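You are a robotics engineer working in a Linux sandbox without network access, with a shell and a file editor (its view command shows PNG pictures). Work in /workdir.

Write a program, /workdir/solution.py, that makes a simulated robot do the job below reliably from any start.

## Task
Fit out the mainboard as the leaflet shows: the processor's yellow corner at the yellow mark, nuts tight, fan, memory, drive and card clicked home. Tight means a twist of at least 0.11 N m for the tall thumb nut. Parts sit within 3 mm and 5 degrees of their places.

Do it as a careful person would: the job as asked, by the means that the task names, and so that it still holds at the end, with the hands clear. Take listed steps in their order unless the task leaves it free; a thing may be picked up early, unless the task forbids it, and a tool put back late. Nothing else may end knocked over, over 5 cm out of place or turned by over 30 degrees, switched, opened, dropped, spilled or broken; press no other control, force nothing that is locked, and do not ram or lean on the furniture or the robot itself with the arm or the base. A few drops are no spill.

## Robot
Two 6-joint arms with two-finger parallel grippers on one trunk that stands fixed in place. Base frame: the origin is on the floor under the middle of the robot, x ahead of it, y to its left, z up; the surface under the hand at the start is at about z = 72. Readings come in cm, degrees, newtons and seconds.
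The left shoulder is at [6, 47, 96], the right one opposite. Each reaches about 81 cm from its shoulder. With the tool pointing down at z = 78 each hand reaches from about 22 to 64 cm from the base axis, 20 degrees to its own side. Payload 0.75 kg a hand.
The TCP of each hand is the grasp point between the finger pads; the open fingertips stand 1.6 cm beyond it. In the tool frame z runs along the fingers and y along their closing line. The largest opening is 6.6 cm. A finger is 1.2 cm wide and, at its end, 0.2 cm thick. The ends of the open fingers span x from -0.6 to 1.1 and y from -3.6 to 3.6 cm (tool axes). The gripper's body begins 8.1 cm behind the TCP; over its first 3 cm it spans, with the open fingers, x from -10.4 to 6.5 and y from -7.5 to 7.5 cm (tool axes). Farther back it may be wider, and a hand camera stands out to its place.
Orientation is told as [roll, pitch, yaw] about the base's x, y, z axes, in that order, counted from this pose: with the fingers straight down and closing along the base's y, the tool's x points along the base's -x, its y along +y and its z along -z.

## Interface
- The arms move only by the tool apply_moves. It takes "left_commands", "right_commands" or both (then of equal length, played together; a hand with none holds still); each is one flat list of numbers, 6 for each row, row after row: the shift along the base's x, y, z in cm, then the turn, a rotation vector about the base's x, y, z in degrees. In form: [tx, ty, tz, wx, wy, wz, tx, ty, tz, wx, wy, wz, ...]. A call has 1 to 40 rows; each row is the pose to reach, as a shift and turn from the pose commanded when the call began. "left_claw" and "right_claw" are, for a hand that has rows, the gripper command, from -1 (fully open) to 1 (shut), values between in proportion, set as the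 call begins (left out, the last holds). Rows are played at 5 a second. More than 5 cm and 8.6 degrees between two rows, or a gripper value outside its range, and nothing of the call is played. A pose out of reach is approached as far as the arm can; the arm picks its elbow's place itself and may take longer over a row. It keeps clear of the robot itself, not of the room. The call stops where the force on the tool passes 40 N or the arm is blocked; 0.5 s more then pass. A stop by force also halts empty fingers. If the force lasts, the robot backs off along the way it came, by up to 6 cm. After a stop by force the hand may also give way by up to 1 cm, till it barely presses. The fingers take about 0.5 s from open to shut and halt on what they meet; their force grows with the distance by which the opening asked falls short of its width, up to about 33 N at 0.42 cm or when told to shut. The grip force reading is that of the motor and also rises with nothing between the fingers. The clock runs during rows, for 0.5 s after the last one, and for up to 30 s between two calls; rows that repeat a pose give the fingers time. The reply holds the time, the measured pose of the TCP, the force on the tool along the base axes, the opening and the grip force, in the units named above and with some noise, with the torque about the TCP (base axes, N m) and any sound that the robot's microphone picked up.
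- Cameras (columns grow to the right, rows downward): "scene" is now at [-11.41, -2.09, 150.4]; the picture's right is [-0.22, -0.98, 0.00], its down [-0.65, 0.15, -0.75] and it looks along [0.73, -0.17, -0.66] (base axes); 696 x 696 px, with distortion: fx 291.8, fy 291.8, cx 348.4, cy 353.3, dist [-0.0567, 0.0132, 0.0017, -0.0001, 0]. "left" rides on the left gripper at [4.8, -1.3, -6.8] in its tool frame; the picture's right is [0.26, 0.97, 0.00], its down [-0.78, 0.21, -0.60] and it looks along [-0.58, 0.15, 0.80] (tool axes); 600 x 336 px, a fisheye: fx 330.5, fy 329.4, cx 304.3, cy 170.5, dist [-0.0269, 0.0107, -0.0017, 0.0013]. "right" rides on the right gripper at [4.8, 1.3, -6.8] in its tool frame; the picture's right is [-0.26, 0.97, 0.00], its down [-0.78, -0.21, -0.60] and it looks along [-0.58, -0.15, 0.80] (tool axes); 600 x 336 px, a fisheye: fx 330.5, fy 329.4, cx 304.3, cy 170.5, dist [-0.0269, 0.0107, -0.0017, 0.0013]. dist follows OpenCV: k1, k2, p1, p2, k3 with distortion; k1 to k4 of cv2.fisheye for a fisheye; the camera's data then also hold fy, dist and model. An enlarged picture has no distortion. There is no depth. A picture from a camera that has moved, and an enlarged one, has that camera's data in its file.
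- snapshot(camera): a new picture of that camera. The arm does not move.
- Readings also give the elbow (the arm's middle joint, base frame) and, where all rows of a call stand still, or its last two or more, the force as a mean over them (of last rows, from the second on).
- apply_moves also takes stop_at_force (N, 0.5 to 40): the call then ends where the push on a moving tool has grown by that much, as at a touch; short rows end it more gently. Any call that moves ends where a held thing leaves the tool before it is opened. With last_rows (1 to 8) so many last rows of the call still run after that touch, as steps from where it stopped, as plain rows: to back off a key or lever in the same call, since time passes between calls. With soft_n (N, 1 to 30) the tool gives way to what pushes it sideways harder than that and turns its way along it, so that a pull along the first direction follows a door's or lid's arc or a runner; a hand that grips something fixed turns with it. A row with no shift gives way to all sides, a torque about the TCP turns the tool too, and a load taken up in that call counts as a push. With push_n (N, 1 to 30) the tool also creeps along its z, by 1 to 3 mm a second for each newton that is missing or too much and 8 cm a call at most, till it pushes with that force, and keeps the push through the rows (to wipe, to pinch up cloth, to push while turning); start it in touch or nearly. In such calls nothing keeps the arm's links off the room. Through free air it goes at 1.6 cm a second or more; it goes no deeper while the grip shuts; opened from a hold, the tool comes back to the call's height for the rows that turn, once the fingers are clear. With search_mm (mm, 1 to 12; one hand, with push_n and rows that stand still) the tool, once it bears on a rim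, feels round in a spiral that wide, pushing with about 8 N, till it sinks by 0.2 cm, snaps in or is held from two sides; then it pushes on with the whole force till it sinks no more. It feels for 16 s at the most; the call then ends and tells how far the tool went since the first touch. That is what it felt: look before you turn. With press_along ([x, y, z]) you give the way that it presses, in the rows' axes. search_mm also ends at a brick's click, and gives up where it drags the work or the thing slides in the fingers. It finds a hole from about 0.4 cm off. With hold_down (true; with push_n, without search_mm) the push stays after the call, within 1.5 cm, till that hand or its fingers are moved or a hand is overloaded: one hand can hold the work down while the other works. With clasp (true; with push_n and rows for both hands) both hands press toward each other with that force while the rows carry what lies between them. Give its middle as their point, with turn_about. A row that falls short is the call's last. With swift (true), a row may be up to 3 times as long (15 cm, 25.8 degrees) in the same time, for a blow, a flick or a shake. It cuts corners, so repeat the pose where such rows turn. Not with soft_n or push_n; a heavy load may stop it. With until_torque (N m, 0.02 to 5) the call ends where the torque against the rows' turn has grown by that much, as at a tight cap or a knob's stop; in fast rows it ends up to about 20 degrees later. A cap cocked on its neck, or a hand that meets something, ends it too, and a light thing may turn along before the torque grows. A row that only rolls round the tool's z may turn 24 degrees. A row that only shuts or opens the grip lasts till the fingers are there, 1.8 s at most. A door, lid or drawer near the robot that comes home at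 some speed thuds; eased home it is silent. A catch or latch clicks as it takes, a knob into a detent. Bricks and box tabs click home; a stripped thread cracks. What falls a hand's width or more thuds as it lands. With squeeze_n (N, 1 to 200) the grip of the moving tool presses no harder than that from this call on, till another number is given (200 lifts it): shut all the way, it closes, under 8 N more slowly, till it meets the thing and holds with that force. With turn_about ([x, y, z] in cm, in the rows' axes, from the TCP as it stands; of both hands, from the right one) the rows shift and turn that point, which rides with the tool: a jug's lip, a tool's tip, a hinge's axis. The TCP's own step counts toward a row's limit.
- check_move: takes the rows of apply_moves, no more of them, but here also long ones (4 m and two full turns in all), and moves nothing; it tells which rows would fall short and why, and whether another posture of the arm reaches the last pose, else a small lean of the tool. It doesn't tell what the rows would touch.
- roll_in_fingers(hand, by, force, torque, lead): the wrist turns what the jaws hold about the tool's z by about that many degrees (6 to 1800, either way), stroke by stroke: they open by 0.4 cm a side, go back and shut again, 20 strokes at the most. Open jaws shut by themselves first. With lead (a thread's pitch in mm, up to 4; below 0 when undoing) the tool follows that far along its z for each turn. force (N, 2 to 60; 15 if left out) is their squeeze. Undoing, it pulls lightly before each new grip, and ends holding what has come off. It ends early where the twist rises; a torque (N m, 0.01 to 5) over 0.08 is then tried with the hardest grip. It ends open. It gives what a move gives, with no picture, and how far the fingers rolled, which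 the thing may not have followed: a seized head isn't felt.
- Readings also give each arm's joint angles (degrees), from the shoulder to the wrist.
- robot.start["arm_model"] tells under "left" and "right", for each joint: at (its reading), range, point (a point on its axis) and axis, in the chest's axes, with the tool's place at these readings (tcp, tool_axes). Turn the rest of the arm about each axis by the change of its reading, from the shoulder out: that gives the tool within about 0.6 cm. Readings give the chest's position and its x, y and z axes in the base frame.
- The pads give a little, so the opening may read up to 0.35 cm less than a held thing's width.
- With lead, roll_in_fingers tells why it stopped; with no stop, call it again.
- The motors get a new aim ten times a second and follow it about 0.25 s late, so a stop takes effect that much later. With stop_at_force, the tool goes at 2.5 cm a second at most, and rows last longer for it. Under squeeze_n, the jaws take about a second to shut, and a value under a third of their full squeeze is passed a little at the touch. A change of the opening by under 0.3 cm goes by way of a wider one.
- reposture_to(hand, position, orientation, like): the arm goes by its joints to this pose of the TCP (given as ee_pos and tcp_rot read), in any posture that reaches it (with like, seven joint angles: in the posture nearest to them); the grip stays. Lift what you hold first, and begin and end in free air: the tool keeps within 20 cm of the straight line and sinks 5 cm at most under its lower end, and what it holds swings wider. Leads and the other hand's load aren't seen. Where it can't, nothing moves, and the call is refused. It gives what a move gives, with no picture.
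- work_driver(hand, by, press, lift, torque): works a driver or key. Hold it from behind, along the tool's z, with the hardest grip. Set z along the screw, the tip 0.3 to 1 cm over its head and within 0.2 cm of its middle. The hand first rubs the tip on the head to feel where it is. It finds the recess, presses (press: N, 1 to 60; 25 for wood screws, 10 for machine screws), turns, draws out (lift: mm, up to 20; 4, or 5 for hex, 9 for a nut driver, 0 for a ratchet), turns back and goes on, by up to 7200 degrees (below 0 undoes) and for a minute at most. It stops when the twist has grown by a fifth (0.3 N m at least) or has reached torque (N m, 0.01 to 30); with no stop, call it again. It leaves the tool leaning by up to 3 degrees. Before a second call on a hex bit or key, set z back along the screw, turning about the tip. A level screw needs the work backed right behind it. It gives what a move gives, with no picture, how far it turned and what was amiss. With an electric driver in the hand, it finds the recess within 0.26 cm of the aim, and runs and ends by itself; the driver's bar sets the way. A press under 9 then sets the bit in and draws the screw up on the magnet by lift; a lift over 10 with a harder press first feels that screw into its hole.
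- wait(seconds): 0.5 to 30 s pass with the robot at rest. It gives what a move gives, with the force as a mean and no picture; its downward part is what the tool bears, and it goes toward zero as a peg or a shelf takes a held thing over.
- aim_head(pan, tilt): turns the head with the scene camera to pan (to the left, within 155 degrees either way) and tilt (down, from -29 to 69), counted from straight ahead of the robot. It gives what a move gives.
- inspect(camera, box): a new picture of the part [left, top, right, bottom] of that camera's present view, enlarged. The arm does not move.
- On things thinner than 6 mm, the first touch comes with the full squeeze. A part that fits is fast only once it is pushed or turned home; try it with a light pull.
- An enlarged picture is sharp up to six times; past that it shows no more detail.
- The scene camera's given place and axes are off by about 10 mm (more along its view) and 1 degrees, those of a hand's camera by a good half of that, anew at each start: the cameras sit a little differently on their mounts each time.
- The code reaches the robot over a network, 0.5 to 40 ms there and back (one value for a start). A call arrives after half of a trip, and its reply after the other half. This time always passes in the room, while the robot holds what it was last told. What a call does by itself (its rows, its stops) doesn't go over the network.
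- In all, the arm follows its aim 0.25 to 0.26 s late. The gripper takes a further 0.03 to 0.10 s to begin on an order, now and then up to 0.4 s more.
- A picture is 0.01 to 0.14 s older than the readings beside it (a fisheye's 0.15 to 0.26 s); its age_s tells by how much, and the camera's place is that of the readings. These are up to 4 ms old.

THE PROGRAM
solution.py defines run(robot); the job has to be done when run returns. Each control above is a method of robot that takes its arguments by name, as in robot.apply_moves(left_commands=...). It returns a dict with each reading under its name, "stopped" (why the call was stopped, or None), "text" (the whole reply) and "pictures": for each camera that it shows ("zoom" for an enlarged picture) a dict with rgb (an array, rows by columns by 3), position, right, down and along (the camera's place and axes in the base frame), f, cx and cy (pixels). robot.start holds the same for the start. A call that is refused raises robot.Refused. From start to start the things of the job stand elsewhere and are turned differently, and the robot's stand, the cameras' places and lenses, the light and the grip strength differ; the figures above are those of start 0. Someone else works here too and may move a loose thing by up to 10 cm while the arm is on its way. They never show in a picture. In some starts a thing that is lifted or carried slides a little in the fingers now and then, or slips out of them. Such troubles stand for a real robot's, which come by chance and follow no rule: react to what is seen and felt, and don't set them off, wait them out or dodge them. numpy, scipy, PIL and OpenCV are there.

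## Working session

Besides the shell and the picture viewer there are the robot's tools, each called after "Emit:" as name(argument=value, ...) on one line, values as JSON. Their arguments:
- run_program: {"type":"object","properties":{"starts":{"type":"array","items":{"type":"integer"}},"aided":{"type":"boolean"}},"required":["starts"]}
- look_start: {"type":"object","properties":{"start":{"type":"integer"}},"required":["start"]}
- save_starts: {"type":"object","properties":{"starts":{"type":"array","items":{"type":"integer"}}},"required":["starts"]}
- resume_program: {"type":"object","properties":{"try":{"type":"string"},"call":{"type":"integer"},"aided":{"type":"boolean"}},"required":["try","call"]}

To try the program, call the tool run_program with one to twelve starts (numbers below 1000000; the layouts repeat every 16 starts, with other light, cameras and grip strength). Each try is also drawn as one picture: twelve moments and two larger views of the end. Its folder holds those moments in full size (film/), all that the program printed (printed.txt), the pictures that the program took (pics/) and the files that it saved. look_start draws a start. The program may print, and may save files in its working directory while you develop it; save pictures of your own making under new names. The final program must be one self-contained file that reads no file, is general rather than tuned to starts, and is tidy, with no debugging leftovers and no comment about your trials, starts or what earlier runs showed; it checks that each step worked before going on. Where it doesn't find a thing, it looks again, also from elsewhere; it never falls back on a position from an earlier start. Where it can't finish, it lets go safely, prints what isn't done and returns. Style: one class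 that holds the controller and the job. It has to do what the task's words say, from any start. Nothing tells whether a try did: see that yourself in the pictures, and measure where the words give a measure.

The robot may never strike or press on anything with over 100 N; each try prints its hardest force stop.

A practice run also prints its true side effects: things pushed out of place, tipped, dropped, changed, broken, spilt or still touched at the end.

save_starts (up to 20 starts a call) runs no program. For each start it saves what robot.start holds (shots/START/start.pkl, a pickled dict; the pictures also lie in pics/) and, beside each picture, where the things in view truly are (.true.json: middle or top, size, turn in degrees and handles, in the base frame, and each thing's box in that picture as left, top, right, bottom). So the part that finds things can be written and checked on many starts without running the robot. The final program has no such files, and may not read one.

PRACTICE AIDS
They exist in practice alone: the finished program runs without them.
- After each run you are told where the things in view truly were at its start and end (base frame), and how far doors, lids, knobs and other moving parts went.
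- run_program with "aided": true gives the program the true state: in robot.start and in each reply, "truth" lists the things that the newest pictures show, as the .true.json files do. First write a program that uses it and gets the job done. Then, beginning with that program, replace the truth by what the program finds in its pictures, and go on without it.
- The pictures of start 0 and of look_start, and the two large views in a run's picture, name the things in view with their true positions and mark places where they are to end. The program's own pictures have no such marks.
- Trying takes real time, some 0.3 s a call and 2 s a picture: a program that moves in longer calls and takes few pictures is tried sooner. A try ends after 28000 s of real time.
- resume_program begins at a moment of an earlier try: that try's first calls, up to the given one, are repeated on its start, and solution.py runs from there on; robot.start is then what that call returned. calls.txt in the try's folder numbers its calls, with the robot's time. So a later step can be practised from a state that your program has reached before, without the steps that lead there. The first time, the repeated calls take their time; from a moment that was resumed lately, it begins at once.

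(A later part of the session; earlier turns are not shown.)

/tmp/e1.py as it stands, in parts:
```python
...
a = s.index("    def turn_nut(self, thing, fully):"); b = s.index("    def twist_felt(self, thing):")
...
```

```bash
cd /workdir; cat src/a_geo.py src/b_solids.py src/c_models.py src/e_arm.py | grep -v "#DEV"
```

```text
import re
from types import SimpleNamespace as Record

import cv2
import numpy as np
from scipy.spatial import ConvexHull
from scipy.spatial.transform import Rotation

# ---------------------------------------------------------------- poses (4 x 4, cm)

X, Y, Z = np.eye(3)
DEG = np.pi / 180


def pose(at=(0, 0, 0), turn=(0, 0, 0)):
    """A pose from a place and a rotation, given as a matrix or as a rotation vector in degrees."""
    turn = np.array(turn, float)
    T = np.eye(4)
    T[:3, :3] = turn if turn.ndim == 2 else Rotation.from_rotvec(turn, degrees=True).as_matrix()
    T[:3, 3] = at
    return T


def offset(step):
    return pose(step[:3], step[3:])


def inv(T):
    return np.linalg.inv(T)


def unit(v):
    return v / (np.linalg.norm(v, axis=-1, keepdims=True) + 1e-12)


def place(T, points):
    return np.asarray(points, float) @ T[:3, :3].T + T[:3, 3]


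def nudge(T, step):
    """T shifted by step[:3] and turned about its own origin by step[3:] (degrees), in the outer axes."""
    moved = pose(turn=step[3:]) @ T
    moved[..., :3, 3] = T[..., :3, 3] + step[:3]
    return moved


def step_to(goal, T):
    """The step that nudges T to goal."""
    turn = Rotation.from_matrix(goal[:3, :3] @ T[:3, :3].T).as_rotvec(degrees=True)
    return np.r_[goal[:3, 3] - T[:3, 3], turn]


def shifted(T, by):
    return pose(by) @ T


def spread(shift, turn):
    """The covariance of a step, from standard deviations in cm and degrees."""
    return np.diag(np.r_[np.broadcast_to(shift, 3), np.broadcast_to(turn, 3)].astype(float) ** 2)


def cross_matrix(v):
    return np.cross(np.asarray(v)[..., None, :], -np.eye(3))


def lever(offset):
    """Turns a step about one point into the same motion as a step about a point offset from it."""
    return np.block([[np.eye(3), -DEG * cross_matrix(offset)], [np.zeros((3, 3)), np.eye(3)]])


def spread_about(pivot, T, axes, shift, turn):
    """The covariance of steps of T when it may shift along the axes of another pose, and turn about them at a pivot."""
    carry = lever(T[:3, 3] - pivot) @ np.kron(np.eye(2), axes[:3, :3])
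    return carry @ spread(shift, turn) @ carry.T

# ---------------------------------------------------------------- shapes made of convex solids

FACES = 26


def box(x, y, z, colour):
    """A box between the given limits; a single number stands for plus and minus that."""
    x, y, z = [(-v, v) if np.isscalar(v) else v for v in (x, y, z)]
    return np.array([[a, b, c] for a in x for b in y for c in z], float), colour


def prism(outline, z, colour):
    return np.array([[a, b, c] for a, b in outline for c in z], float), colour


def disc(radius, z, colour, sides=FACES - 2):
    angles = np.arange(sides) * 2 * np.pi / sides
    return prism(radius * np.c_[np.cos(angles), np.sin(angles)], z, colour)


def moved(solids, at=(0, 0, 0), turn=(0, 0, 0)):
    T = pose(at, turn)
    return [(place(T, corners), colour) for corners, colour in solids]


def copies(solids, places):
    return [s for at in places for s in moved(solids, (*at, 0))]


def shape(solids, spacing=0.05):
    """Prepares solids for ray casting (face planes) and for fitting (points along their edges)."""
    planes, edges, first = [], [], 0
    for corners, _ in solids:
        hull = ConvexHull(corners)
        faces = hull.equations[np.unique(hull.equations.round(5), axis=0, return_index=True)[1]]
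        planes.append(np.r_[faces, np.repeat(faces[:1], FACES - len(faces), 0)])
        for f, others in enumerate(hull.neighbors):
            for k, g in enumerate(others):
                a, b = hull.equations[[f, g], :3]
                if g > f and a @ b < 0.9999:
                    edges.append([*(first + np.delete(hull.simplices[f], k)), *a, *b])
        first += len(corners)
    corners, edges = np.concatenate([c for c, _ in solids]), np.array(edges)
    ends = edges[:, :2].astype(int)
    run = corners[ends[:, 1]] - corners[ends[:, 0]]
    length = np.linalg.norm(run, axis=1)
    count = np.maximum(length / spacing, 1).astype(int) * (length > 0.03)
    edge = np.repeat(np.arange(len(edges)), count)
    part = (np.arange(len(edge)) - (np.cumsum(count) - count)[edge] + 0.5) / count[edge]
    low, high = (np.array([pick(c, 0) for c, _ in solids]) for pick in (np.min, np.max))
    centre = (low.min(0) + high.max(0)) / 2
    radius = np.linalg.norm(corners - centre, axis=1).max()
    return Record(planes=np.array(planes), colours=np.array([c for _, c in solids], float), low=low, high=high,
                  centre=centre, radius=radius, grain=max(radius / 14, 0.25),
                  solids=[c for c, _ in solids], corners=corners, points=corners[ends[edge, 0]] + part[:, None] * run[edge],
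                  along=unit(run)[edge], weight=(length / np.maximum(count, 1))[edge],
                  normals=edges[edge, 2:].reshape(-1, 2, 3))


def cast(form, eye, rays):
    """Where rays from eye first meet a shape: the multiple of each ray, the solid and the face's normal."""
    rays32 = np.where(np.abs(rays) < 1e-9, 1e-9, rays).astype(np.float32)
    near, far = np.zeros((len(rays), len(form.low)), np.float32), np.float32(np.inf)
    for k in range(3):
        a, b = ((side[:, k] - eye[k]).astype(np.float32) / rays32[:, k, None] for side in (form.low, form.high))
        near, far = np.maximum(near, np.minimum(a, b)), np.minimum(far, np.maximum(a, b))
    ray, solid = np.nonzero(near <= far + 1e-5)
    slope = np.einsum('pfk,pk->pf', form.planes[solid, :, :3], rays[ray])
    slope[np.abs(slope) < 1e-12] = 1e-12
    reach = -(form.planes[..., :3] @ eye + form.planes[..., 3])[solid] / slope
    entry = np.where(slope < 0, reach, -np.inf)
    face, depth = entry.argmax(1), entry.max(1)
    hit = np.flatnonzero((depth > 0) & (depth <= np.where(slope > 0, reach, np.inf).min(1)))
    hit = hit[np.argsort(-depth[hit])]
    out = Record(depth=np.full(len(rays), np.inf), solid=np.full(len(rays), -1), normal=np.zeros((len(rays), 3)))
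    out.depth[ray[hit]], out.solid[ray[hit]] = depth[hit], solid[hit]
    out.normal[ray[hit]] = form.planes[solid[hit], face[hit], :3]
    return out


def distance(form, T, points, wide=1.0):
    """How near the points come to the boxes round a shape's solids; level distances count `wide` times less."""
    points = place(inv(T), points)
    scale = np.where(np.abs(T[2, :3]) > 0.7, 1, 1 / wide)
    points = points[(np.maximum(form.low.min(0) - points, points - form.high.max(0)) * scale).max(1) < 3]
    out = np.maximum(form.low - points[:, None], points[:, None] - form.high) * scale
    return np.min(np.linalg.norm(out.clip(0), axis=2) + out.max(2).clip(None, 0), initial=3)


def apart(form, T, points):
    """The least by which the points lie outside a shape's solids."""
    return (form.planes[..., :3] @ place(inv(T), points).T + form.planes[..., 3:]).max(1).min()


def skin(form):
    """Points on the box round a shape, about a centimetre apart along its edges."""
    low, high = form.low.min(0), form.high.max(0)
    grid = np.stack(np.meshgrid(*(np.linspace(a, b, int(b - a) + 2) for a, b in zip(low, high))), -1).reshape(-1, 3)
    return grid[((grid == low) | (grid == high)).sum(1) > 1]


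def height_map(things):
    """The heights of things (shape, pose) over the table, in cells of a millimetre."""
    heights = np.zeros((1200, 600), np.float32)
    for corners in sorted((place(T, c) for form, T in things for c in form.solids), key=lambda c: c[:, 2].max()):
        outline = cv2.convexHull((corners[:, :2] * 10 + (300, 600)).round().astype(np.int32))
        cv2.fillConvexPoly(heights, outline, float(corners[:, 2].max()))
    return heights


def height_at(heights, points):
    cells = (points[..., :2] * 10 + (300, 600)).round().astype(int)
    return heights[cells[..., 1].clip(0, 1199), cells[..., 0].clip(0, 599)]


def lower_along(form, T, ray, heights):
    """T moved along a ray to the nearest place where the shape rests on the heights."""
    corners = place(T, form.corners)
    low, high = corners.min(0), corners.max(0)
    eye = (low + high) / 2 - 500 * Z
    rays = np.stack(np.meshgrid(*(np.arange(a, b, 0.15) for a, b in zip(low[:2], high[:2])), low[2]), -1).reshape(-1, 3) - eye
    depth = cast(form, place(inv(T), eye), rays @ T[:3, :3]).depth
    under = eye + (rays * depth.clip(0, 9)[:, None])[np.isfinite(depth)]
    moves = np.arange(low[2] - 12, low[2] + 0.3, 0.03)[:, None] * ray / -ray[2]
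    points = under + moves[:, None]
    free = np.percentile(points[..., 2] - height_at(heights, points), 1, axis=1) > 0
    return shifted(T, min(moves[:-1][free[:-1] & ~free[1:]], key=np.linalg.norm, default=np.zeros(3)))

# ---------------------------------------------------------------- the kit (cm; colours are RGB and 1 if matt, 0 if shiny)

GREEN, BLUE, BLACK, GREY = (35, 100, 65, 1), (85, 115, 150, 1), (35, 35, 35, 1), (85, 85, 85, 1)
WHITE, YELLOW, RED, METAL = (215, 212, 205, 1), (230, 175, 25, 1), (150, 35, 35, 1), (170, 170, 170, 0)
BRASS, NAVY, ORANGE, AZURE = (185, 160, 55, 1), (25, 55, 150, 1), (225, 145, 30, 1), (45, 115, 205, 1)
SCARLET, SLATE, ALLOY = (190, 50, 25, 1), (62, 62, 72, 1), (175, 175, 178, 1)

TABLE, KIT_TOP, BOARD_TOP = 72, 1.2, 3.2
SOCKET, STUDS, CARD_SLOT, DRIVE_PORT = (2.6, 1.4), (3, 3.9), (-6.8, 3), (-8, -6)
MEMORY_SLOTS = (1.6, -6.8), (1.6, -9.2)
PEDESTAL, DRIVE_HOLDER, CARD_HOLDER = (-3.3, 19), (-7.8, -35), (4.25, -24.55)
STICK_HOLDERS = (-10.3, -23.5), (-5.3, -23.5)
CUPS = [(-10.8, 20 + 4.2 * k) for k in range(4)]
HOLDERS = [*CUPS, *STICK_HOLDERS, DRIVE_HOLDER, CARD_HOLDER]
REGIONS = [np.array([-3, y, KIT_TOP]) for y in (0, 29, -29)]
TIP, OPEN = np.array([.36, 0, 1.5]), 6.6


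def slot(half_length, half_width, height, lip, groove, colour):
    """A connector along x: two walls whose inner sides slope down to a groove."""
    wall = [(groove, 0), (half_width, 0), (half_width, height), (lip, height), (groove, height - 1.5 * (lip - groove))]
    wall = moved([prism(wall, (-half_length, half_length), colour)], turn=np.c_[Y, Z, X])
    ends = copies([box(0.08, groove, (0, height - 0.05), colour)], [(k * (half_length - 0.08), 0) for k in (1, -1)])
    return wall + moved(wall, turn=180 * Z) + ends


def corner_guides(outer, inner, start, z, colour):
    """Four angle pieces round a square."""
    pair = [box((start, outer), (inner, outer), z, colour), box((inner, outer), (start, inner), z, colour)]
    return [s for k in range(4) for s in moved(pair, turn=90 * k * Z)]


def square(x, y):
    return [(a * x, b * y) for a in (1, -1) for b in (1, -1)]


def mainboard():
    """The mainboard on its tray; the origin is on the table under its middle."""
    stud = [disc(.355, (0, .96), METAL, 6), disc(.19, (.96, 2.2), METAL)]
    socket = [box(2.2, 2.2, (0, .41), BLACK), *corner_guides(2.2, 1.91, 1, (.41, .68), BLACK)]
    parts = moved(socket + copies(stud, square(*STUDS)), (*SOCKET, 0))
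    parts += copies(slot(7, .41, .73, .21, .1, WHITE), MEMORY_SLOTS)
    parts += moved(slot(4.6, .41, .77, .23, .1, NAVY), (*CARD_SLOT, 0), 90 * Z)
    parts += moved(slot(1.09, .54, .76, .35, .22, SCARLET), (*DRIVE_PORT, 0), 90 * Z)
    parts += [prism([(-.65, 4.65), (.56, 4.65), (-.65, 3.44)], (0, .02), YELLOW)]
    parts += moved([disc(1.1, (0, .33), BLACK), disc(1, (.33, .41), METAL)], (-4, 5, 0))
    parts += [box((-4.9, -2.9), (-2.7, .3), (0, .7), METAL), box((.5, 5.5), (-11.3, -10.5), (0, 1), BLACK)]
    for x, y, half in ((-5, 9, .45), (-7.8, 9.8, .35), (-4, -4.5, .4), (-8.2, -3.6, .3), (-7, -9.5, .5)):
        parts += moved([box(half, half, (0, .1), BLACK)], (x, y, 0))
    parts += copies([box(.39, .39, (0, .58), GREY)], [(8.4, -1.9 + 1.25 * k) for k in range(7)])
    parts += copies([disc(.3, (0, .79), (*BLACK[:3], 0))], [(-.8 + 1.3 * k, 7.9) for k in range(7)])
    parts += copies([disc(.29, (0, .12), METAL)], square(8.9, 10.8))
    for x, height in (((-2.4, -.4), 2.8), ((.5, 2.7), 1.4), ((3.3, 5.3), 2.6), ((5.9, 7.7), 2.8)):
        parts += [box(x, (9.2, 11.4), (0, height), METAL)]
    return [box(10.25, 12.25, (KIT_TOP, 1.9), GREY), box(9.55, 11.45, (BOARD_TOP - .16, BOARD_TOP), GREEN),
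            *moved(parts, BOARD_TOP * Z)]


def kit_board():
    """The blue board with its holders, in the mainboard's frame."""
    holders = copies([disc(.89, (0, 1.2), BLACK)], CUPS) + copies([box(1.16, 1.16, (0, 1), BLACK)], [PEDESTAL])
    holders += copies([box(.9, 7.55, (0, .66), BLACK)], STICK_HOLDERS)
    holders += copies([box(.73, 1.66, (0, .66), BLACK)], [DRIVE_HOLDER])
    holders += copies([box(.92, 5.15, (0, .66), BLACK), box((-1.73, -.52), (-5.8, 4.2), (0, 1.15), BLACK)], [CARD_HOLDER])
    return [box((-14.3, 10.7), 39, (KIT_TOP - .01, KIT_TOP), BLUE), *moved(holders, KIT_TOP * Z)]


def processor():
    return [box(1.872, 1.872, (0, .17), (25, 80, 45, 1)), box(1.605, 1.605, (.17, .46), WHITE),
            prism([(-1.555, 1.555), (-.59, 1.555), (-1.555, .59)], (.46, .47), YELLOW)]


def heatsink():
    plate, fins = .45, 2.42
    return [box(3.7, 4.7, (0, plate), (*ALLOY[:3], 0)), box(2.82, 2.82, (plate, fins), (105, 105, 105, 0)),
            *copies([disc(.29, (plate - .01, plate + .003), (*GREY[:3], 0))], square(*STUDS)),
            *corner_guides(2.82, 2.56, 1.75, (fins, 2.9), BLACK)]


def nut():
    return [disc(.45, (0, 2.5), (115, 100, 35, 1)), disc(.8, (2.5, 3.71), (140, 122, 45, 1)), disc(.71, (3.71, 3.8), BRASS),
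            disc(.24, (3.79, 3.803), BLACK)]


def fan():
    frame = square(2.5, 2.28) + square(2.28, 2.5)
    return [prism(frame, (0, 1.5), WHITE), disc(2.36, (1.49, 1.502), (130, 128, 125, 0)),
            disc(.8, (1.49, 1.504), AZURE), *copies([disc(.2, (1.49, 1.503), BLACK)], square(2, 2))]


def stick():
    """A memory stick along x, its label at -x."""
    rib = [box(.195, .365, (2.93, 3.625), (45, 40, 42, 1))]
    return [box(6.65, .08, (0, .78), BLACK), box(6.57, .35, (.78, 3.61), RED), box((-6.16, -3.78), .365, (2.04, 3.625), WHITE),
            *copies(rib, [(-1.98 + .797 * k, 0) for k in range(11)])]


def drive():
    """The drive, its label toward -x."""
    return [box(.2, .9, (0, .78), BLACK), box(.4, 1.3, (.78, 3.6), AZURE), box(.41, 1.09, (1.27, 3.13), WHITE)]


def card():
    """The graphics card: the origin is under the middle of its contacts, the bracket at +y, the fan toward -x."""
    rotor = [disc(2, (0, .01), (25, 25, 25, 0)), disc(.675, (0, .02), (130, 140, 155, 0))]
    return [box(.08, (-7.08, 7.9), (.65, 6.15), (42, 46, 42, 1)), box(.08, 4.25, (0, .65), (120, 95, 35, 0)),
            box((-1.46, -.08), (-6.6, 5.1), (1.27, 5.92), SLATE), box((-1.215, -.4), (-5.74, 4.12), (5.92, 5.93), ORANGE),
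            box((-1.57, .18), (7.9, 8), (.4, 7), METAL), box((-.73, -.08), (6.68, 7.9), (2.79, 4), METAL),
            *moved(rotor, (-1.46, -1.19, 3.5), -90 * Y)]


def fingers(gap):
    """Both fingers, in the tool's frame."""
    tip = [(x, y, 1.5) for x in (-.14, .86) for y in (0, .17)]
    wedge = np.array(tip + [(x, y, -4) for x in (-2.15, 1.94) for y in (.57, 2.66)])
    root = box((-2.3, 1.93), (.61, 2.72), (-8.1, -4), BLACK)[0]
    bulge = place(pose((1.64, 0, -5), -90 * X), disc(1.09, (.61, 2.72), BLACK, 12)[0])
    return [((corners + gap / 2 * Y) * [1, side, 1], BLACK) for side in (1, -1) for corners in (wedge, root, bulge)]


def gripper(gap):
    """The fingers, and the body behind them with its camera and its motor."""
    return fingers(gap) + [box(3.3, 7.5, (-12, -8.1), BLACK), box((3.3, 6.6), 2.7, (-9.5, -6.3), BLACK),
                           box((-10.6, -3.3), 2.5, (-15, -8.3), BLACK), box(4, 4, (-23, -12), BLACK)]


def surroundings():
    """The table, the bulk of the blue board, and the leaflet and whatever else stands behind it."""
    return [box(90, 90, (-9, 0), WHITE), box((-14.3, 10.7), 39, (0, KIT_TOP), BLUE),
            box((16, 60), 90, (0, 9), WHITE), box((19, 60), 90, (9, 40), WHITE)]


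def gripper_points(gap):
    """Points on the outside of a gripper, for collision checks."""
    finger = [(x + k * dx, gap / 2 + y + k * dy, 1.55 - k) for k in (0, .4, .8, 1.3, 2, 3, 4.2, 5.5)
              for x, dx in ((-.2, -.37), (.36, 0), (.92, .2)) for y, dy in ((0, .1), (.2, .45))]
    finger += [(x, gap / 2 + y, z) for x in (-2.3, 2.8) for y in (.6, 2.7) for z in (-5, -8)]
    body = [(x, y, z) for x in (-3.3, 0, 3.3) for y in np.linspace(-7.5, 7.5, 7) for z in (-8.1, -12)]
    body += [(x, y, z) for x in (4, 6.6) for y in (-2.7, 0, 2.7) for z in (-6.3, -9.5)]
    body += [(x, y, z) for x in (-6, -8.2, -10.6) for y in (-2.5, 0, 2.5) for z in (-8.3, -15)]
    body += [(x, y, -23) for x, y in square(4, 4)]
    return np.r_[finger, np.array(finger) * [1, -1, 1], body]

# ---------------------------------------------------------------- the arms' kinematics

DOWN = np.diag([-1.0, 1.0, -1.0])
JOINTS = [0, 1, 3, 4, 5, 6]


def arm_of(model, chest):
    """An arm's joint axes, ranges and link lengths, from the robot's description of it."""
    points, axes = place(chest, np.array(model['point'])[JOINTS]), unit(np.array(model['axis'])[JOINTS]) @ chest[:3, :3].T
    at, tool = np.array(model['at'])[JOINTS], chest @ pose(model['tcp'], np.transpose(model['tool_axes']))
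    upper, fore = points[2] - points[1], points[4] - points[2]
    return Record(shoulder=points[1], sense=np.sign(axes[0, 2]), range=np.array(model['range'])[JOINTS],
                  upper=np.linalg.norm(upper), fore=np.linalg.norm(fore), hand=np.linalg.norm(tool[:3, 3] - points[4]),
                  crank=np.arccos(unit(upper) @ unit(fore)) / DEG - at[2])


def forward(arm, q):
    """The tool's pose at joint angles q, and the joints' places and axes."""
    s = arm.sense
    links = [(0, s * Z, q[0]), (0, Y, q[1] - arm.crank), (arm.upper, Y, q[2] + arm.crank),
             (0, s * Z, q[3]), (arm.fore, Y, q[4]), (0, s * Z, q[5])]
    T, points, axes = pose(arm.shoulder), [], []
    for length, axis, angle in links:
        T = T @ pose(length * Z, axis * angle)
        points.append(T[:3, 3])
        axes.append(T[:3, :3] @ axis)
    return T @ pose(arm.hand * Z), np.array(points), np.array(axes)


def jacobian(arm, q):
    """The tool's step (cm, degrees) for a degree of each joint."""
    T, points, axes = forward(arm, q)
    return np.r_[np.cross(axes, T[:3, 3] - points).T * DEG, axes.T]


def inverse(arm, T, offsets=0):
    """Joint readings for tool poses (elbow up), and by how many degrees they stay clear of limits, full stretch and the body."""
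    wrist = T[..., :3, 3] - arm.hand * T[..., :3, 2] - arm.shoulder
    out, up = np.hypot(wrist[..., 0], wrist[..., 1]), wrist[..., 2]
    fold = (out ** 2 + up ** 2 - arm.upper ** 2 - arm.fore ** 2) / (2 * arm.upper * arm.fore)
    bend = np.arccos(fold.clip(-1, 1))
    swing = np.arctan2(wrist[..., 1], wrist[..., 0])
    lean = np.arctan2(out, up) - np.arctan2(arm.fore * np.sin(bend), arm.upper + arm.fore * np.cos(bend))
    fore = Rotation.from_euler('ZY', np.stack([swing, lean + bend], -1).reshape(-1, 2)).as_matrix()
    rest = np.swapaxes(fore, 1, 2).reshape(*swing.shape, 3, 3) @ T[..., :3, :3]
    q = np.stack([arm.sense * swing, lean + arm.crank * DEG, bend - arm.crank * DEG,
                  arm.sense * np.arctan2(rest[..., 1, 2], rest[..., 0, 2]), np.arccos(rest[..., 2, 2].clip(-1, 1)),
                  arm.sense * np.arctan2(rest[..., 2, 1], -rest[..., 2, 0])], -1) / DEG - offsets
    room = np.minimum(q - arm.range[:, 0], arm.range[:, 1] - q).min(-1)
    trunk = np.linalg.norm((wrist + arm.shoulder)[..., :2], axis=-1)
    x, y, z = np.moveaxis(T[..., :3, :] @ [-.7, 0, -7, 1] - arm.shoulder, -1, 0)
    beam, column = np.hypot(x, (z + 21).clip(0)), np.hypot(np.hypot(x, y), (z + 14).clip(0))
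    room = np.minimum.reduce([room, bend / DEG - 8 - 100 * (fold - 1).clip(0), q[..., 4] - 12, 100 - np.abs(q[..., 3]),
                              3 * (trunk - 21), 3 * (beam - 19.5), 3 * (column - 18.5)])
    return q, room


def approach(tool):
    """The axes by which a tool comes to a thing: across its closing line, along that line, and up at right angles to it."""
    up = unit(Z - tool[:3, 1] * tool[2, 1])
    return np.c_[np.cross(tool[:3, 1], up), tool[:3, 1], up]
```

```bash
cd /workdir; cat src/d_vision.py; nproc
```

```text
# ---------------------------------------------------------------- fitting shapes to pictures


def view_of(picture):
    """A picture with its lens and its camera's pose as the robot gives it."""
    u, _, v = np.linalg.svd(np.c_[picture['right'], picture['down'], picture['along']])
    return Record(rgb=np.asarray(picture['rgb'], np.float32), pose=pose(picture['position'], u @ v),
                  f=np.array([picture['f'], picture.get('fy', picture['f'])]),
                  centre=np.array([picture['cx'], picture['cy']]), blurred={},
                  model=picture.get('model'), dist=picture.get('dist'), gain=np.ones(3), jaws=None)


def project(view, points):
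    seen = (points - view.pose[:3, 3]) @ view.pose[:3, :3]
    flat = seen[..., :2] / np.maximum(seen[..., 2:], 1e-3)
    r2 = np.minimum((flat ** 2).sum(-1, keepdims=True), 1e4) + 1e-12
    if view.model == 'fisheye':
        angle = np.arctan(np.sqrt(r2))
        flat = flat * angle * np.polyval([*view.dist[::-1], 1], angle ** 2) / np.sqrt(r2)
    elif view.model:
        k1, k2, p1, p2, k3 = view.dist
        flat = flat * (np.polyval([k3, k2, k1, 1], r2) + 2 * (flat @ [p2, p1])[..., None]) + r2 * [p2, p1]
    return view.centre + view.f * flat


def in_picture(view, pixels, margin=3):
    return ((pixels > margin) & (pixels < np.array(view.rgb.shape[1::-1]) - 1 - margin)).all(-1)


def frame(view, points):
    """A square box in the picture round the given points, as far as it has room."""
    pixels, size = project(view, np.asarray(points, float)), np.array(view.rgb.shape[1::-1])
    low, high = pixels.min(0).clip(0, size), pixels.max(0).clip(0, size)
    half = np.minimum(max((high - low).max(), size[0] / 12) / 2, size / 2)
    middle = ((low + high) / 2).clip(half, size - half)
    return [int(v) for v in (*(middle - half), *(middle + half))]


def colours_at(view, pixels, blur=0.6):
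    if blur not in view.blurred:
        view.blurred[blur] = cv2.GaussianBlur(view.rgb, (0, 0), blur)
    rows = pixels.reshape(len(pixels), -1, 2).astype(np.float32)
    found = cv2.remap(view.blurred[blur], rows, None, cv2.INTER_LINEAR, borderMode=cv2.BORDER_REPLICATE)
    return found.reshape(*pixels.shape[:-1], 3)


def look_along(view, things, rays):
    """The nearest of the things (shape, pose) on each ray: its number, depth, normal and shaded colour."""
    out = Record(thing=np.full(len(rays), -1), depth=np.full(len(rays), np.inf),
                 normal=np.zeros((len(rays), 3)), colour=np.zeros((len(rays), 4)))
    for k, (form, T) in enumerate(things):
        hit = cast(form, place(inv(T), view.pose[:3, 3]), rays @ T[:3, :3])
        nearer = hit.depth < out.depth
        out.thing[nearer], out.depth[nearer] = k, hit.depth[nearer]
        out.normal[nearer], out.colour[nearer] = hit.normal[nearer] @ T[:3, :3].T, form.colours[hit.solid[nearer]]
    out.colour[:, :3] *= 0.65 + 0.35 * out.normal[:, 2:].clip(0, 1)
    return out


def outline(view, form, T, others=(), side=1.2, count=700):
    """Points on the edges that a shape at T shows, with the colours to expect `side` pixels to either side."""
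    eye = view.pose[:3, 3]
    facing = np.einsum('nfk,nk->nf', form.normals, place(inv(T), eye) - form.points) > 0
    sharp = (form.normals[:, 0] * form.normals[:, 1]).sum(1) < 0.9
    index = np.flatnonzero((facing[:, 0] != facing[:, 1]) | (facing[:, 0] & sharp))
    points, along = place(T, form.points[index]), form.along[index] @ T[:3, :3].T
    pixels = project(view, points)
    run = (project(view, points + 0.01 * along) - pixels) / 0.01
    length = np.cumsum(np.linalg.norm(run, axis=1) * form.weight[index] * in_picture(view, pixels))
    gap = max(2.0, length[-1] / (2.5 * count))
    keep = np.flatnonzero(np.diff(length // gap, prepend=0))
    index, points, along, pixels, run = (a[keep] for a in (index, points, along, pixels, run))
    across, rays = unit(run[:, ::-1] * [1, -1]), points - eye
    aside = unit(np.cross(rays, along)) * 0.01
    aside *= side / ((project(view, points + aside) - pixels) * across).sum(1, keepdims=True)
    met = look_along(view, [(form, T), *others], np.r_[rays, rays + aside, rays - aside])
    thing, depth = met.thing.reshape(3, -1), met.depth.reshape(3, -1)
    normal, colour = met.normal.reshape(3, -1, 3), met.colour.reshape(3, -1, 4)
    slack = 1 - 0.04 / np.linalg.norm(rays, axis=1)
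    differ = (np.abs(colour[1] - colour[2]).sum(1) > 1) | ((normal[1] * normal[2]).sum(1) < 0.8)
    covered = ((thing[1:] > 0) & (depth[1:] < 1 - 12 * (1 - slack))).any(0)
    ok = (depth[0] > slack) & (differ | (thing[1] != thing[2])) & ~covered
    contrast = (colour[1, :, :3] - colour[2, :, :3]) * view.gain
    known = (colour[1:, :, 3] > 0).all(0) & (np.linalg.norm(contrast, axis=1) > 45)
    return Record(index=index[ok], points=points[ok], pixels=pixels[ok], across=across[ok], gap=gap,
                  contrast=(unit(contrast) * known[:, None])[ok], own=(thing[1:] == 0)[:, ok], colour=colour[1:, ok])


def sensitivity(view, edges, centre):
    """How the edge points move in the picture (2 x 6 each) as their shape is nudged about centre."""
    slopes = np.stack([project(view, edges.points + 0.01 * axis) - edges.pixels for axis in (X, Y, Z)], -1) / 0.01
    return np.concatenate([slopes, -DEG * slopes @ cross_matrix(edges.points - centre)], -1)


def leverage(slopes):
    """Weights for edge points that favour the few which alone pin down some way of moving."""
    own = np.sqrt(np.einsum('nj,jk,nk->n', slopes, inv(slopes.T @ slopes + len(slopes) * 0.02 * np.eye(6)), slopes))
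    return own / own.sum()


def strength(change, contrast):
    """The size of a change of colour, counting only the expected direction where there is one."""
    size = np.sqrt((change ** 2).sum(-1))
    return np.where(contrast.any(-1), (change * contrast).sum(-1).clip(0), 0.8 * size)


def edge_marks(view, edges, reach):
    """For each edge point, the offsets and weights of the best few picture edges along its normal."""
    offsets = np.arange(-reach - 1.5, reach + 1.6, 0.5)
    line = edges.pixels[:, None] + offsets[:, None] * edges.across[:, None]
    along = edges.across[:, None, ::-1] * [1, -1]
    profile = sum(colours_at(view, line + k * along) for k in (-1.5, 0, 1.5)) / 3
    rise = strength(profile[:, 2:] - profile[:, :-2], edges.contrast[:, None])
    before, peak, after = rise[:, :-2], rise[:, 1:-1], rise[:, 2:]
    weight = peak / (peak + 2.5 + 0.04 * profile[:, 2:-2].mean(-1)) * ((peak >= before) & (peak > after))
    where = offsets[2:-2] + 0.25 * ((after - before) / np.maximum(2 * peak - before - after, 1e-6)).clip(-1, 1)
    best = np.argsort(-weight, 1)[:, :4]
    return np.take_along_axis(where, best, 1), np.take_along_axis(weight, best, 1) ** 2


def share_out(where, weight, width):
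    """Shares each edge point among its marks: how far it is trusted, and the offset it asks for."""
    like = weight * np.exp(-0.5 * (where / width) ** 2)
    total = like.sum(1) + 1e-12
    return total / (total + 0.12), (like * where).sum(1) / total


def refine(view, form, T, prior, cov, others=(), reaches=(6, 3, 2)):
    """Draws a shape from T onto the picture's edges, held by a prior pose with covariance cov."""
    stiff = inv(cov)
    for reach in reaches:
        edges = outline(view, form, T, others)
        if len(edges.index) < 12:
            return Record(pose=T, cov=cov, support=0.0, count=0, seen=0.0, score=0.0)
        where, weight = edge_marks(view, edges, reach)
        slopes = np.einsum('nk,nkj->nj', edges.across, sensitivity(view, edges, T[:3, 3]))
        off, step = step_to(T, prior), np.zeros(6)
        worth = min(edges.gap / 6, 1.0)
        for width in np.geomspace(reach / 2, max(reach / 5, 0.6), 7):
            trust, ask = share_out(where - (slopes @ step)[:, None], weight, width)
            info = (slopes.T * trust) @ slopes * worth / width ** 2
            step += np.linalg.solve(info + stiff, slopes.T @ (trust * ask) * worth / width ** 2 - stiff @ (off + step))
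        T = nudge(T, step)
    agree = (weight * np.exp(-0.5 * ((where - (slopes @ step)[:, None]) / 0.7) ** 2)).max(1)
    agree = agree / (agree + 0.12) * 1.12
    strain = (off + step) @ stiff @ (off + step)
    return Record(pose=T, cov=inv(info / 4 + stiff), info=info / 4, support=agree.mean(), count=len(agree),
                  seen=agree.sum() * edges.gap, score=agree @ leverage(slopes @ np.linalg.cholesky(cov)) - 0.002 * strain)


def match(view, edges, pixels, side):
    """How well each edge point fits when put at each row of pixels, judged at a blur of about `side` pixels."""
    a, b = (colours_at(view, pixels + k * side * edges.across, 0.6 * side) for k in (1, -1))
    rise = strength(a - b, edges.contrast.astype(np.float32))
    return rise / (rise + 8 + 0.08 * (a + b).mean(-1))


def fit(view, form, prior, cov, others=(), tries=3):
    """Finds a shape near its prior pose, searching as widely as the covariance asks."""
    edges = outline(view, form, prior, others, count=150)
    if len(edges.index) < 12:
        return refine(view, form, prior, prior, cov, others)
    root = np.linalg.cholesky(cov)
    doubt = np.sqrt(((sensitivity(view, edges, prior[:3, 3]) @ root) ** 2).sum((1, 2)).mean())
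    starts = [prior]
    if doubt > 2.5:
        side = round(float(np.clip(doubt / 5, 1.5, 5)), 1)
        edges = outline(view, form, prior, others, side, 200)
        slopes = sensitivity(view, edges, prior[:3, 3]) @ root
        random, weights = np.random.default_rng(0), leverage(np.einsum('nk,nkj->nj', edges.across, slopes) / side)
        draws, scale = random.normal(size=(2500, 6)) * 1.3, 1.3 * side / doubt
        for _ in range(4):
            pixels = edges.pixels + np.tensordot(draws, slopes, (1, 2))
            value = match(view, edges, pixels, side) @ weights - 0.001 * (draws ** 2).sum(1)
            leaders = []
            for _ in range(10):
                leaders.append(value.argmax())
                value[np.abs(pixels[:, ::8] - pixels[leaders[-1], ::8]).mean((1, 2)) < 0.8 * side] = -1
            best = draws[leaders]
            draws = np.r_[best, np.repeat(best, 60, 0) + random.normal(size=(600, 6)) * scale]
            scale *= 0.7
        starts += [nudge(prior, root @ draw) for draw in best[:tries]]
    best = max((refine(view, form, T, prior, cov, others, (5, 3)) for T in starts), key=lambda found: found.score)
    return refine(view, form, best.pose, prior, cov, others, (2,))



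def likeness(seen, colour):
    """How well seen colours suit a surface's colour, with room for shade and gloss."""
    seen, shiny, colour = seen + 20, 1 - colour[..., 3], colour[..., :3] + 20
    hue = ((unit(seen) - unit(colour)) ** 2).sum(-1) / 0.13 ** 2
    shade = np.log(seen.sum(-1) / colour.sum(-1)) / (0.4 + 0.3 * shiny)
    return np.exp(-0.5 * (hue + shade ** 2))


def balance(view, things, others):
    """Finds the picture's colour cast from the matt surfaces of things that are known to be in it."""
    rays = np.stack(np.meshgrid(*[np.linspace(-1, 1, 30)] * 2, 1), -1).reshape(-1, 3) * [*(view.centre / view.f), 1]
    rays = rays @ view.pose[:3, :3].T
    met, pixels = look_along(view, [*things, *others], rays), project(view, view.pose[:3, 3] + rays)
    matt = (met.thing >= 0) & (met.thing < len(things)) & (met.colour[:, 3] > 0) & in_picture(view, pixels)
    if matt.sum() > 80:
        view.gain = np.median(colours_at(view, pixels[matt]) / met.colour[matt, :3], 0)


def pattern(view, form, T, side, others=(), count=40):
    """What a shape at T looks like from afar: spots on it with their colours, and pairs of spots across its rim."""
    eye, corners = view.pose[:3, 3], place(T, form.corners)
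    centre = (corners.min(0) + corners.max(0)) / 2
    right = unit(np.cross(view.pose[:3, 1], centre - eye))
    steps = np.linspace(-1, 1, 48) * (np.linalg.norm(corners - centre, axis=1).max() + 2 * side)
    rays = (centre - eye + steps[:, None] * right + steps[:, None, None] * unit(np.cross(centre - eye, right))).reshape(-1, 3)
    met, random = look_along(view, [(form, T), *others], rays), np.random.default_rng(0)
    own, cell = (met.thing == 0) & in_picture(view, project(view, eye + rays)), steps[1] - steps[0]
    layers = (np.c_[own, met.colour, met.depth.clip(0, 9)] * own[:, None]).reshape(48, 48, -1)
    layers = cv2.GaussianBlur(layers, (0, 0), 0.6 * side / cell)
    cover, slope = layers[..., 0].ravel(), np.reshape(np.gradient(layers[..., 0]), (2, -1)).T
    mean = layers.reshape(len(rays), -1)[:, 1:] / cover.clip(1e-9)[:, None]
    inner = np.flatnonzero(own & (cover > 0.85 * cover.max()))
    rim = np.flatnonzero(own & (np.linalg.norm(slope, axis=1) > 0.7 * np.abs(slope).max()))
    if min(len(inner), len(rim)) < 8:
        return None
    rarity = np.linalg.norm(mean[inner, :3] - np.median(mean[inner, :3], 0), axis=1) + 25
    inner, rim = random.choice(inner, count, p=rarity / rarity.sum()), random.choice(rim, count)
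    inward = unit(slope[rim]) @ [unit(rays[48] - rays[0]), right]
    points = eye + rays * mean[:, 4:]
    return Record(points=np.r_[points[inner], points[rim] + inward * (side - cell / 2), points[rim] - inward * (side + cell / 2)],
                  colour=mean[inner, :4].astype('f'), blur=round(0.6 * side * view.f[0] / np.linalg.norm(centre - eye), 1))


def resemblance(view, look, pixels):
    """How well a pattern fits when its spots are put at each row of pixels."""
    inner, within, without = np.split(colours_at(view, pixels, look.blur) / view.gain.astype('f'), 3, 1)
    rise = np.sqrt(((within - without) ** 2).sum(-1))
    rim = (rise / (rise + 10 + 0.1 * (within + without).mean(-1))).mean(1)
    a, b = (np.log(c + 20) - np.log(c + 20).mean(-2, keepdims=True) for c in (inner, look.colour[:, :3]))
    agree = ((a * b).mean((1, 2)) + 0.01) / np.sqrt(((a ** 2).mean((1, 2)) + 0.01) * ((b ** 2).mean() + 0.01))
    return likeness(inner, look.colour).mean(1) * rim * (0.3 + 0.7 * agree.clip(0)) * in_picture(view, pixels).mean(1)


def painted(view, things):
    """A copy of a view with the given things painted over."""
    view = Record(**vars(view) | dict(rgb=view.rgb.copy(), blurred={}))
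    for corners in (place(T, corners) for form, T in things for corners in form.solids):
        hull = cv2.convexHull(project(view, corners).clip(-9999, 9999).round().astype(np.int32))
        cv2.fillConvexPoly(view.rgb, hull, (view.gain * BLUE[:3]).tolist())
    return view


def judge(view, form, guess, narrow, wide, others):
    """Fits a shape near a guess, within the narrow covariance unless the wide one does much better, and scores its looks."""
    finds = [fit(view, form, guess, cov, others) for cov in (narrow, wide)]
    for found in finds:
        look = pattern(view, form, found.pose, form.grain / 2, others, 150)
        found.fit, found.score = found.score, found.support * resemblance(view, look, project(view, look.points)[None])[0] if look else 0
    finds[0].rival = finds[1].rival = [(round(float(f.support), 2), round(float(f.score), 2)) for f in finds]  #DEV
    return finds[int(finds[1].fit > 1.08 * finds[0].fit)]


def search(view, form, turns, period, middle, reach, others=(), under=()):
    """Looks all over a square for a shape in any of the turns and at any yaw.

    It is at about the height of the square's middle, or else on top of the things that are given as under it."""
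    centre, radius, cell = form.centre, form.radius, form.grain
    steps = np.arange(-reach, reach, 1.3 * cell)
    spots = middle + np.stack(np.meshgrid(steps, steps, 0), -1).reshape(-1, 3)
    spots, eye = spots[in_picture(view, project(view, spots))], view.pose[:3, 3]
    if under:
        depth = look_along(view, under, spots - eye).depth
        spots = eye + ((spots - eye) * depth.clip(0, 1)[:, None])[depth < 0.995]
    pixels = project(view, spots)
    slopes = np.stack([project(view, spots + axis) - pixels for axis in (X, Y, Z)], 1)
    poses, values, bare = [], [], painted(view, [other for other in others if not under or other[0] is form])
    for turn in turns if len(spots) else []:
        for yaw in np.linspace(0, period, int(period * DEG * radius / cell / 2.2) + 1, endpoint=False):
            T = pose(turn=yaw * Z) @ pose(turn=turn)
            T[:3, 3] = -(place(T, centre) * [1, 1, 0] + place(T, form.corners).min(0) * Z)
            look = pattern(view, form, shifted(T, middle), cell)
            if look:
                poses.append(T)
                values.append(resemblance(bare, look, (pixels[:, None] + (look.points - middle) @ slopes).astype('f')))
    values, best = np.array(values), Record(score=0)
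        if best.score > (0.28 if tried < 4 else 0.22) or values.max(initial=0) < 0.2:
            break
        t, s = np.unravel_index(values.argmax(), values.shape)
        alike = np.array([np.linalg.norm(step_to(T, poses[t])[3:]) < 25 for T in poses])
        values[np.ix_(alike, np.linalg.norm(spots - spots[s], axis=1) < 0.4 * radius)] = 0
        level, tilted = (spread(1.5 * cell, (tilt, tilt, 5)) for tilt in (0.3, 9))
        best = max(best, judge(view, form, shifted(poses[t], spots[s]), level, tilted, others), key=lambda found: found.score)
        best.tried = getattr(best, 'tried', tried)  #DEV
    return best
2
```

```bash
cd /workdir; cat dev/harness.py | head -120; cat tools/dev.sh; awk '{ if (length($0) > 130) print FNR": "$0 }' solution.py
```

```text
exec(open('/workdir/dev/lib.py').read())
exec(compile(''.join(open(f).read() for f in sorted(glob.glob('/workdir/src/[f-y]_*.py'))), 'fitter', 'exec'))
import traceback
class Proxy:
    def __init__(s, robot):
        s.robot, s.start, s.Refused, s.log, s.n = robot, robot.start, robot.Refused, [], 0
        s.file = open('log.txt', 'w'); s.t0 = time.time(); s.now = robot.start.get('time_s', 0)
    def say(s, *a): print(f'[{s.n} {s.now:.0f}s]', *a, file=s.file, flush=True)
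    def __getattr__(s, name):
        def call(**k):
            r = getattr(s.robot, name)(**k); s.n += 1; s.now = r.get('time_s', s.now)
            s.log.append((name, k, {a: b for a, b in r.items() if a != 'pictures'}))
            if name not in ('snapshot', 'inspect'):
                odd = [l for l in r['text'].split('\n') if not l.startswith(('time_s', 'left_', 'right_', 'chest', 'head pan', 'left joints allow', 'right joints allow'))]
                odd = [l.replace('(the readings are from after the stop); the commanded pose is now the measured one', '') for l in odd if l and not l.startswith('stops so far')]
                if odd: s.say(name, odd)
            return r
        return call
def truth_things(f, truth):
    b = np.array([t['centre'] for t in truth if t['name'] == 'test mainboard'][0]); B = pose([b[0], b[1], 72])
    return B, [(KIND[t['name']], inv(B) @ true_pose(t), t) for t in truth if t['name'] in KIND]
def _say(self, *a): self.robot.say(*a)
def _show(self, view, thing=None, T=None, prior=None):
    v = Record(**vars(view) | dict(rgb=cv2.imencode('.png', view.rgb.astype(np.uint8))[1], blurred={}, jaws=None))
    pickle.dump((v, thing and thing.kind.name, T, prior, [(t.kind.name, self.pose_of(t)) for t in self.things if t is not thing], [(self.tool(h), self.opening(h), h.held is thing) for h in self.hands if h.camera.pose is view.pose]), open(f'view_{self.robot.n:04d}.pkl', 'wb'))
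    things = [(self.board, np.eye(4))] + ([(thing.form, T)] if thing is not None else []) + ([view.jaws] if view.jaws else [])
    cv2.imwrite(f'ov_{self.robot.n:04d}.jpg', overlay(view, things, self.in_the_way(view, thing)[:-1] + self.bench[1:], s=1, count=400), [1, 92])
Fitter.say, Fitter.show = _say, _show
def _nut_truth(self, thing):
    if not self.robot.__dict__.get('watch') or thing.at_most < 2100: return ''
    x = [x for x in self.robot.snapshot(camera=self.move.hand.side)['truth'] if x['name'] == 'tall thumb nut']
    p = place(inv(self.base), thing.pose[:3, 3]); a = min(x, key=lambda a: np.linalg.norm(np.array(a['centre']) - p), default=None)
    return a and (a['centre'], a['yaw'])
Fitter.nut_truth = _nut_truth
def checkpoint(f, name=''):
    class Pk(pickle.Pickler):
        def persistent_id(s, o):
            for k in f.kinds:
                if o is k: return ('kind', k.name)
                if o is k.form: return ('form', k.name)
    d = {k: v for k, v in f.__dict__.items() if k not in ('robot', 'bench', 'room', 'board', 'kit', 'kinds', 'bulk')}
    for v in [f.scene] + [h.camera for h in f.hands]: v.blurred = {}; v.rgb = np.zeros(v.rgb.shape, np.uint8)
    d['reply'] = {k: v for k, v in f.reply.items() if k != 'pictures'}
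    import gzip
    with gzip.open(f'state_{f.robot.n}.pkl', 'wb') as o: Pk(o).dump(d)
    f.say('checkpoint', name)
def restore(R, run, call):
    import gzip
    f = Fitter.__new__(Fitter); f.kinds = parts(); K = {k.name: k for k in f.kinds}
    class Up(pickle.Unpickler):
        def persistent_load(s, p): return K[p[1]] if p[0] == 'kind' else K[p[1]].form
    f.__dict__.update(Up(gzip.open(glob.glob(f'/workdir/runs/{run}*/state_{call}.pkl')[0], 'rb')).load())
    f.robot = R; R.n = call; R.now = f.reply['time_s']
    f.board, f.kit, f.room = shape(mainboard()), shape(kit_board()), shape(surroundings(), 50)
    f.bulk = shape([box(9.55, 11.45, (0, BOARD_TOP), GREEN)], 50)
    for h in f.hands: h.__dict__.setdefault('shunned', [])
    for t in f.things:
        for k, v in dict(caught=t.done and t.kind.clicks, turned=0, at_most=0, tight=False, idle=[], twists=[]).items(): t.__dict__.setdefault(k, v)
    if f.move and not hasattr(f.move, 'passes'): f.move.passes = []; f.move.hand = f.holder(f.move.thing) or f.move.hand
    return f
def aided_start(R):
    f = Fitter(R); B, TH = truth_things(f, R.start['truth']); f.base = inv(B)
    for x in f.things: x.pose = None
    for k, T, t in TH: next(x for x in f.things if x.kind.name == k and x.pose is None).pose = T
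    return f
#!/bin/bash
# dev.sh 'python statements on f'
python - "$@" <<'P'
import sys
open('/workdir/solution.py','w').write(f'''exec(open('/workdir/dev/harness.py').read())
def run(robot):
    R=Proxy(robot); R.say('wall', time.strftime('%X')); f=Fitter(R); {sys.argv[1] if len(sys.argv)>1 else 'pass'}
    f.run(); R.say('wall', time.strftime('%X'))
    pickle.dump(R.log,open('log.pkl','wb'))
''')
P
606:         found.fit, found.score = found.score, found.support * resemblance(view, look, project(view, look.points)[None])[0] if look else 0
894:             thing = min(suspects, key=lambda thing: np.linalg.norm(place(self.pose_of(thing), thing.kind.skin)[:, None] - tips, axis=2).min())
1085:                 view.placed = self.learn(hand, lambda error: view.pose @ inv(self.tool(hand, None, error) @ self.eye(hand, error)),
1281:         """What it costs the arm to work at tool poses and just above them; more near where it has failed, infinite where it can't."""
1331:         rests = [(0 * Z, 360 / len(kind.turns), 0.7)] * kind.stands + [(turn, 360, 2.2) for turn in kind.lying if thing.pose[2, 2] < 0.5]
1426:         found = max(finds, key=lambda found: found.score * (1.25 if found is finds[0] else found.support > 0.95 * finds[0].support))
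1462:         miss = self.come_down(hand, target(), TIP, (.2, min(.2, (grasp.gap - grasp.width) / 4), min(.25, thing.form.high[:, 2].max() / 3)))
1467:             raise RuntimeError(f'the fingers missed the {thing.kind.name}' if miss < 3 else f"the fingers don't get round the {thing.kind.name}")
1606:             spots = np.concatenate([self.free_spots(thing, turn, 360, 2.2) for turn in [0 * Z] * thing.kind.stands + [*thing.kind.lying]])
1623:         costs = np.array([np.where(np.abs(self.joints(hand, poses)[0][:, 5]) + span < 172, 2 * self.reach_cost(hand, poses), np.inf)
1664:         stance.centre = stance.centre + 0.6 * across * ((place(tool, PINCH) - stance.centre) @ across) + 0.2 * (stance.seen - stance.centre)
```

```bash
cd /workdir; cat > tools/lint.py <<'EOF'
import ast, builtins, symtable, sys, re, collections
src = open('/workdir/solution.py').read(); tree = ast.parse(src)
top = symtable.symtable(src, 's', 'exec')
G = {s.get_name() for s in top.get_symbols() if s.is_assigned() or s.is_imported() or s.is_namespace()}
used = set()
def walk(t, path):
    for s in t.get_symbols():
        n = s.get_name()
        if s.is_referenced() and (s.is_global() or t is top):
            used.add(n)
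            if n not in G and not hasattr(builtins, n): print('UNDEFINED', path, n)
    for c in t.get_children(): walk(c, path + [c.get_name()])
walk(top, [])
print('unused globals', G - used)
for f in ast.walk(tree):
    if isinstance(f, ast.FunctionDef):
        st = {n.id for n in ast.walk(f) if isinstance(n, ast.Name) and isinstance(n.ctx, ast.Store)} | {a.arg for a in f.args.args}
        ld = {n.id for n in ast.walk(f) if isinstance(n, ast.Name) and isinstance(n.ctx, ast.Load)}
        if st - ld - {'_', 'self'}: print('unused local', f.name, st - ld - {'_', 'self'})
stores = {n.attr for n in ast.walk(tree) if isinstance(n, ast.Attribute) and isinstance(n.ctx, ast.Store)}
stores |= {k.arg for n in ast.walk(tree) if isinstance(n, ast.Call) and getattr(n.func, 'id', '') in ('Record', 'dict') for k in n.keywords}
methods = {f.name for c in tree.body if isinstance(c, ast.ClassDef) for f in c.body if isinstance(f, ast.FunctionDef)}
loads = {n.attr for n in ast.walk(tree) if isinstance(n, ast.Attribute) and isinstance(n.ctx, ast.Load)}
print('stored, never read', stores - loads); print('methods unused', methods - loads)
selfl = {n.attr for n in ast.walk(tree) if isinstance(n, ast.Attribute) and getattr(n.value, 'id', '') == 'self'}
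print('self attrs unknown', selfl - methods - stores)
import numpy as np, cv2
from scipy.spatial.transform import Rotation
known = set(dir(np)) | set(dir(np.ndarray)) | set(dir(cv2)) | set(dir(Rotation)) | set(dir(np.linalg)) | set(dir(np.random)) | set(dir(np.random.Generator)) | set(dir(list)) | set(dir(dict)) | set(dir(str)) | set(dir(re))
print('read, never stored', loads - stores - methods - known)
EOF
python tools/lint.py
```

```text
unused globals {'run'}
stored, never read {None, 'own', 'info', 'count'}
methods unused {'__init__'}
self attrs unknown set()
read, never stored {'reposture_to', 'start', 'snapshot', 'aim_head', 'simplices', 'apply_moves', 'neighbors', 'inspect', 'equations'}
```

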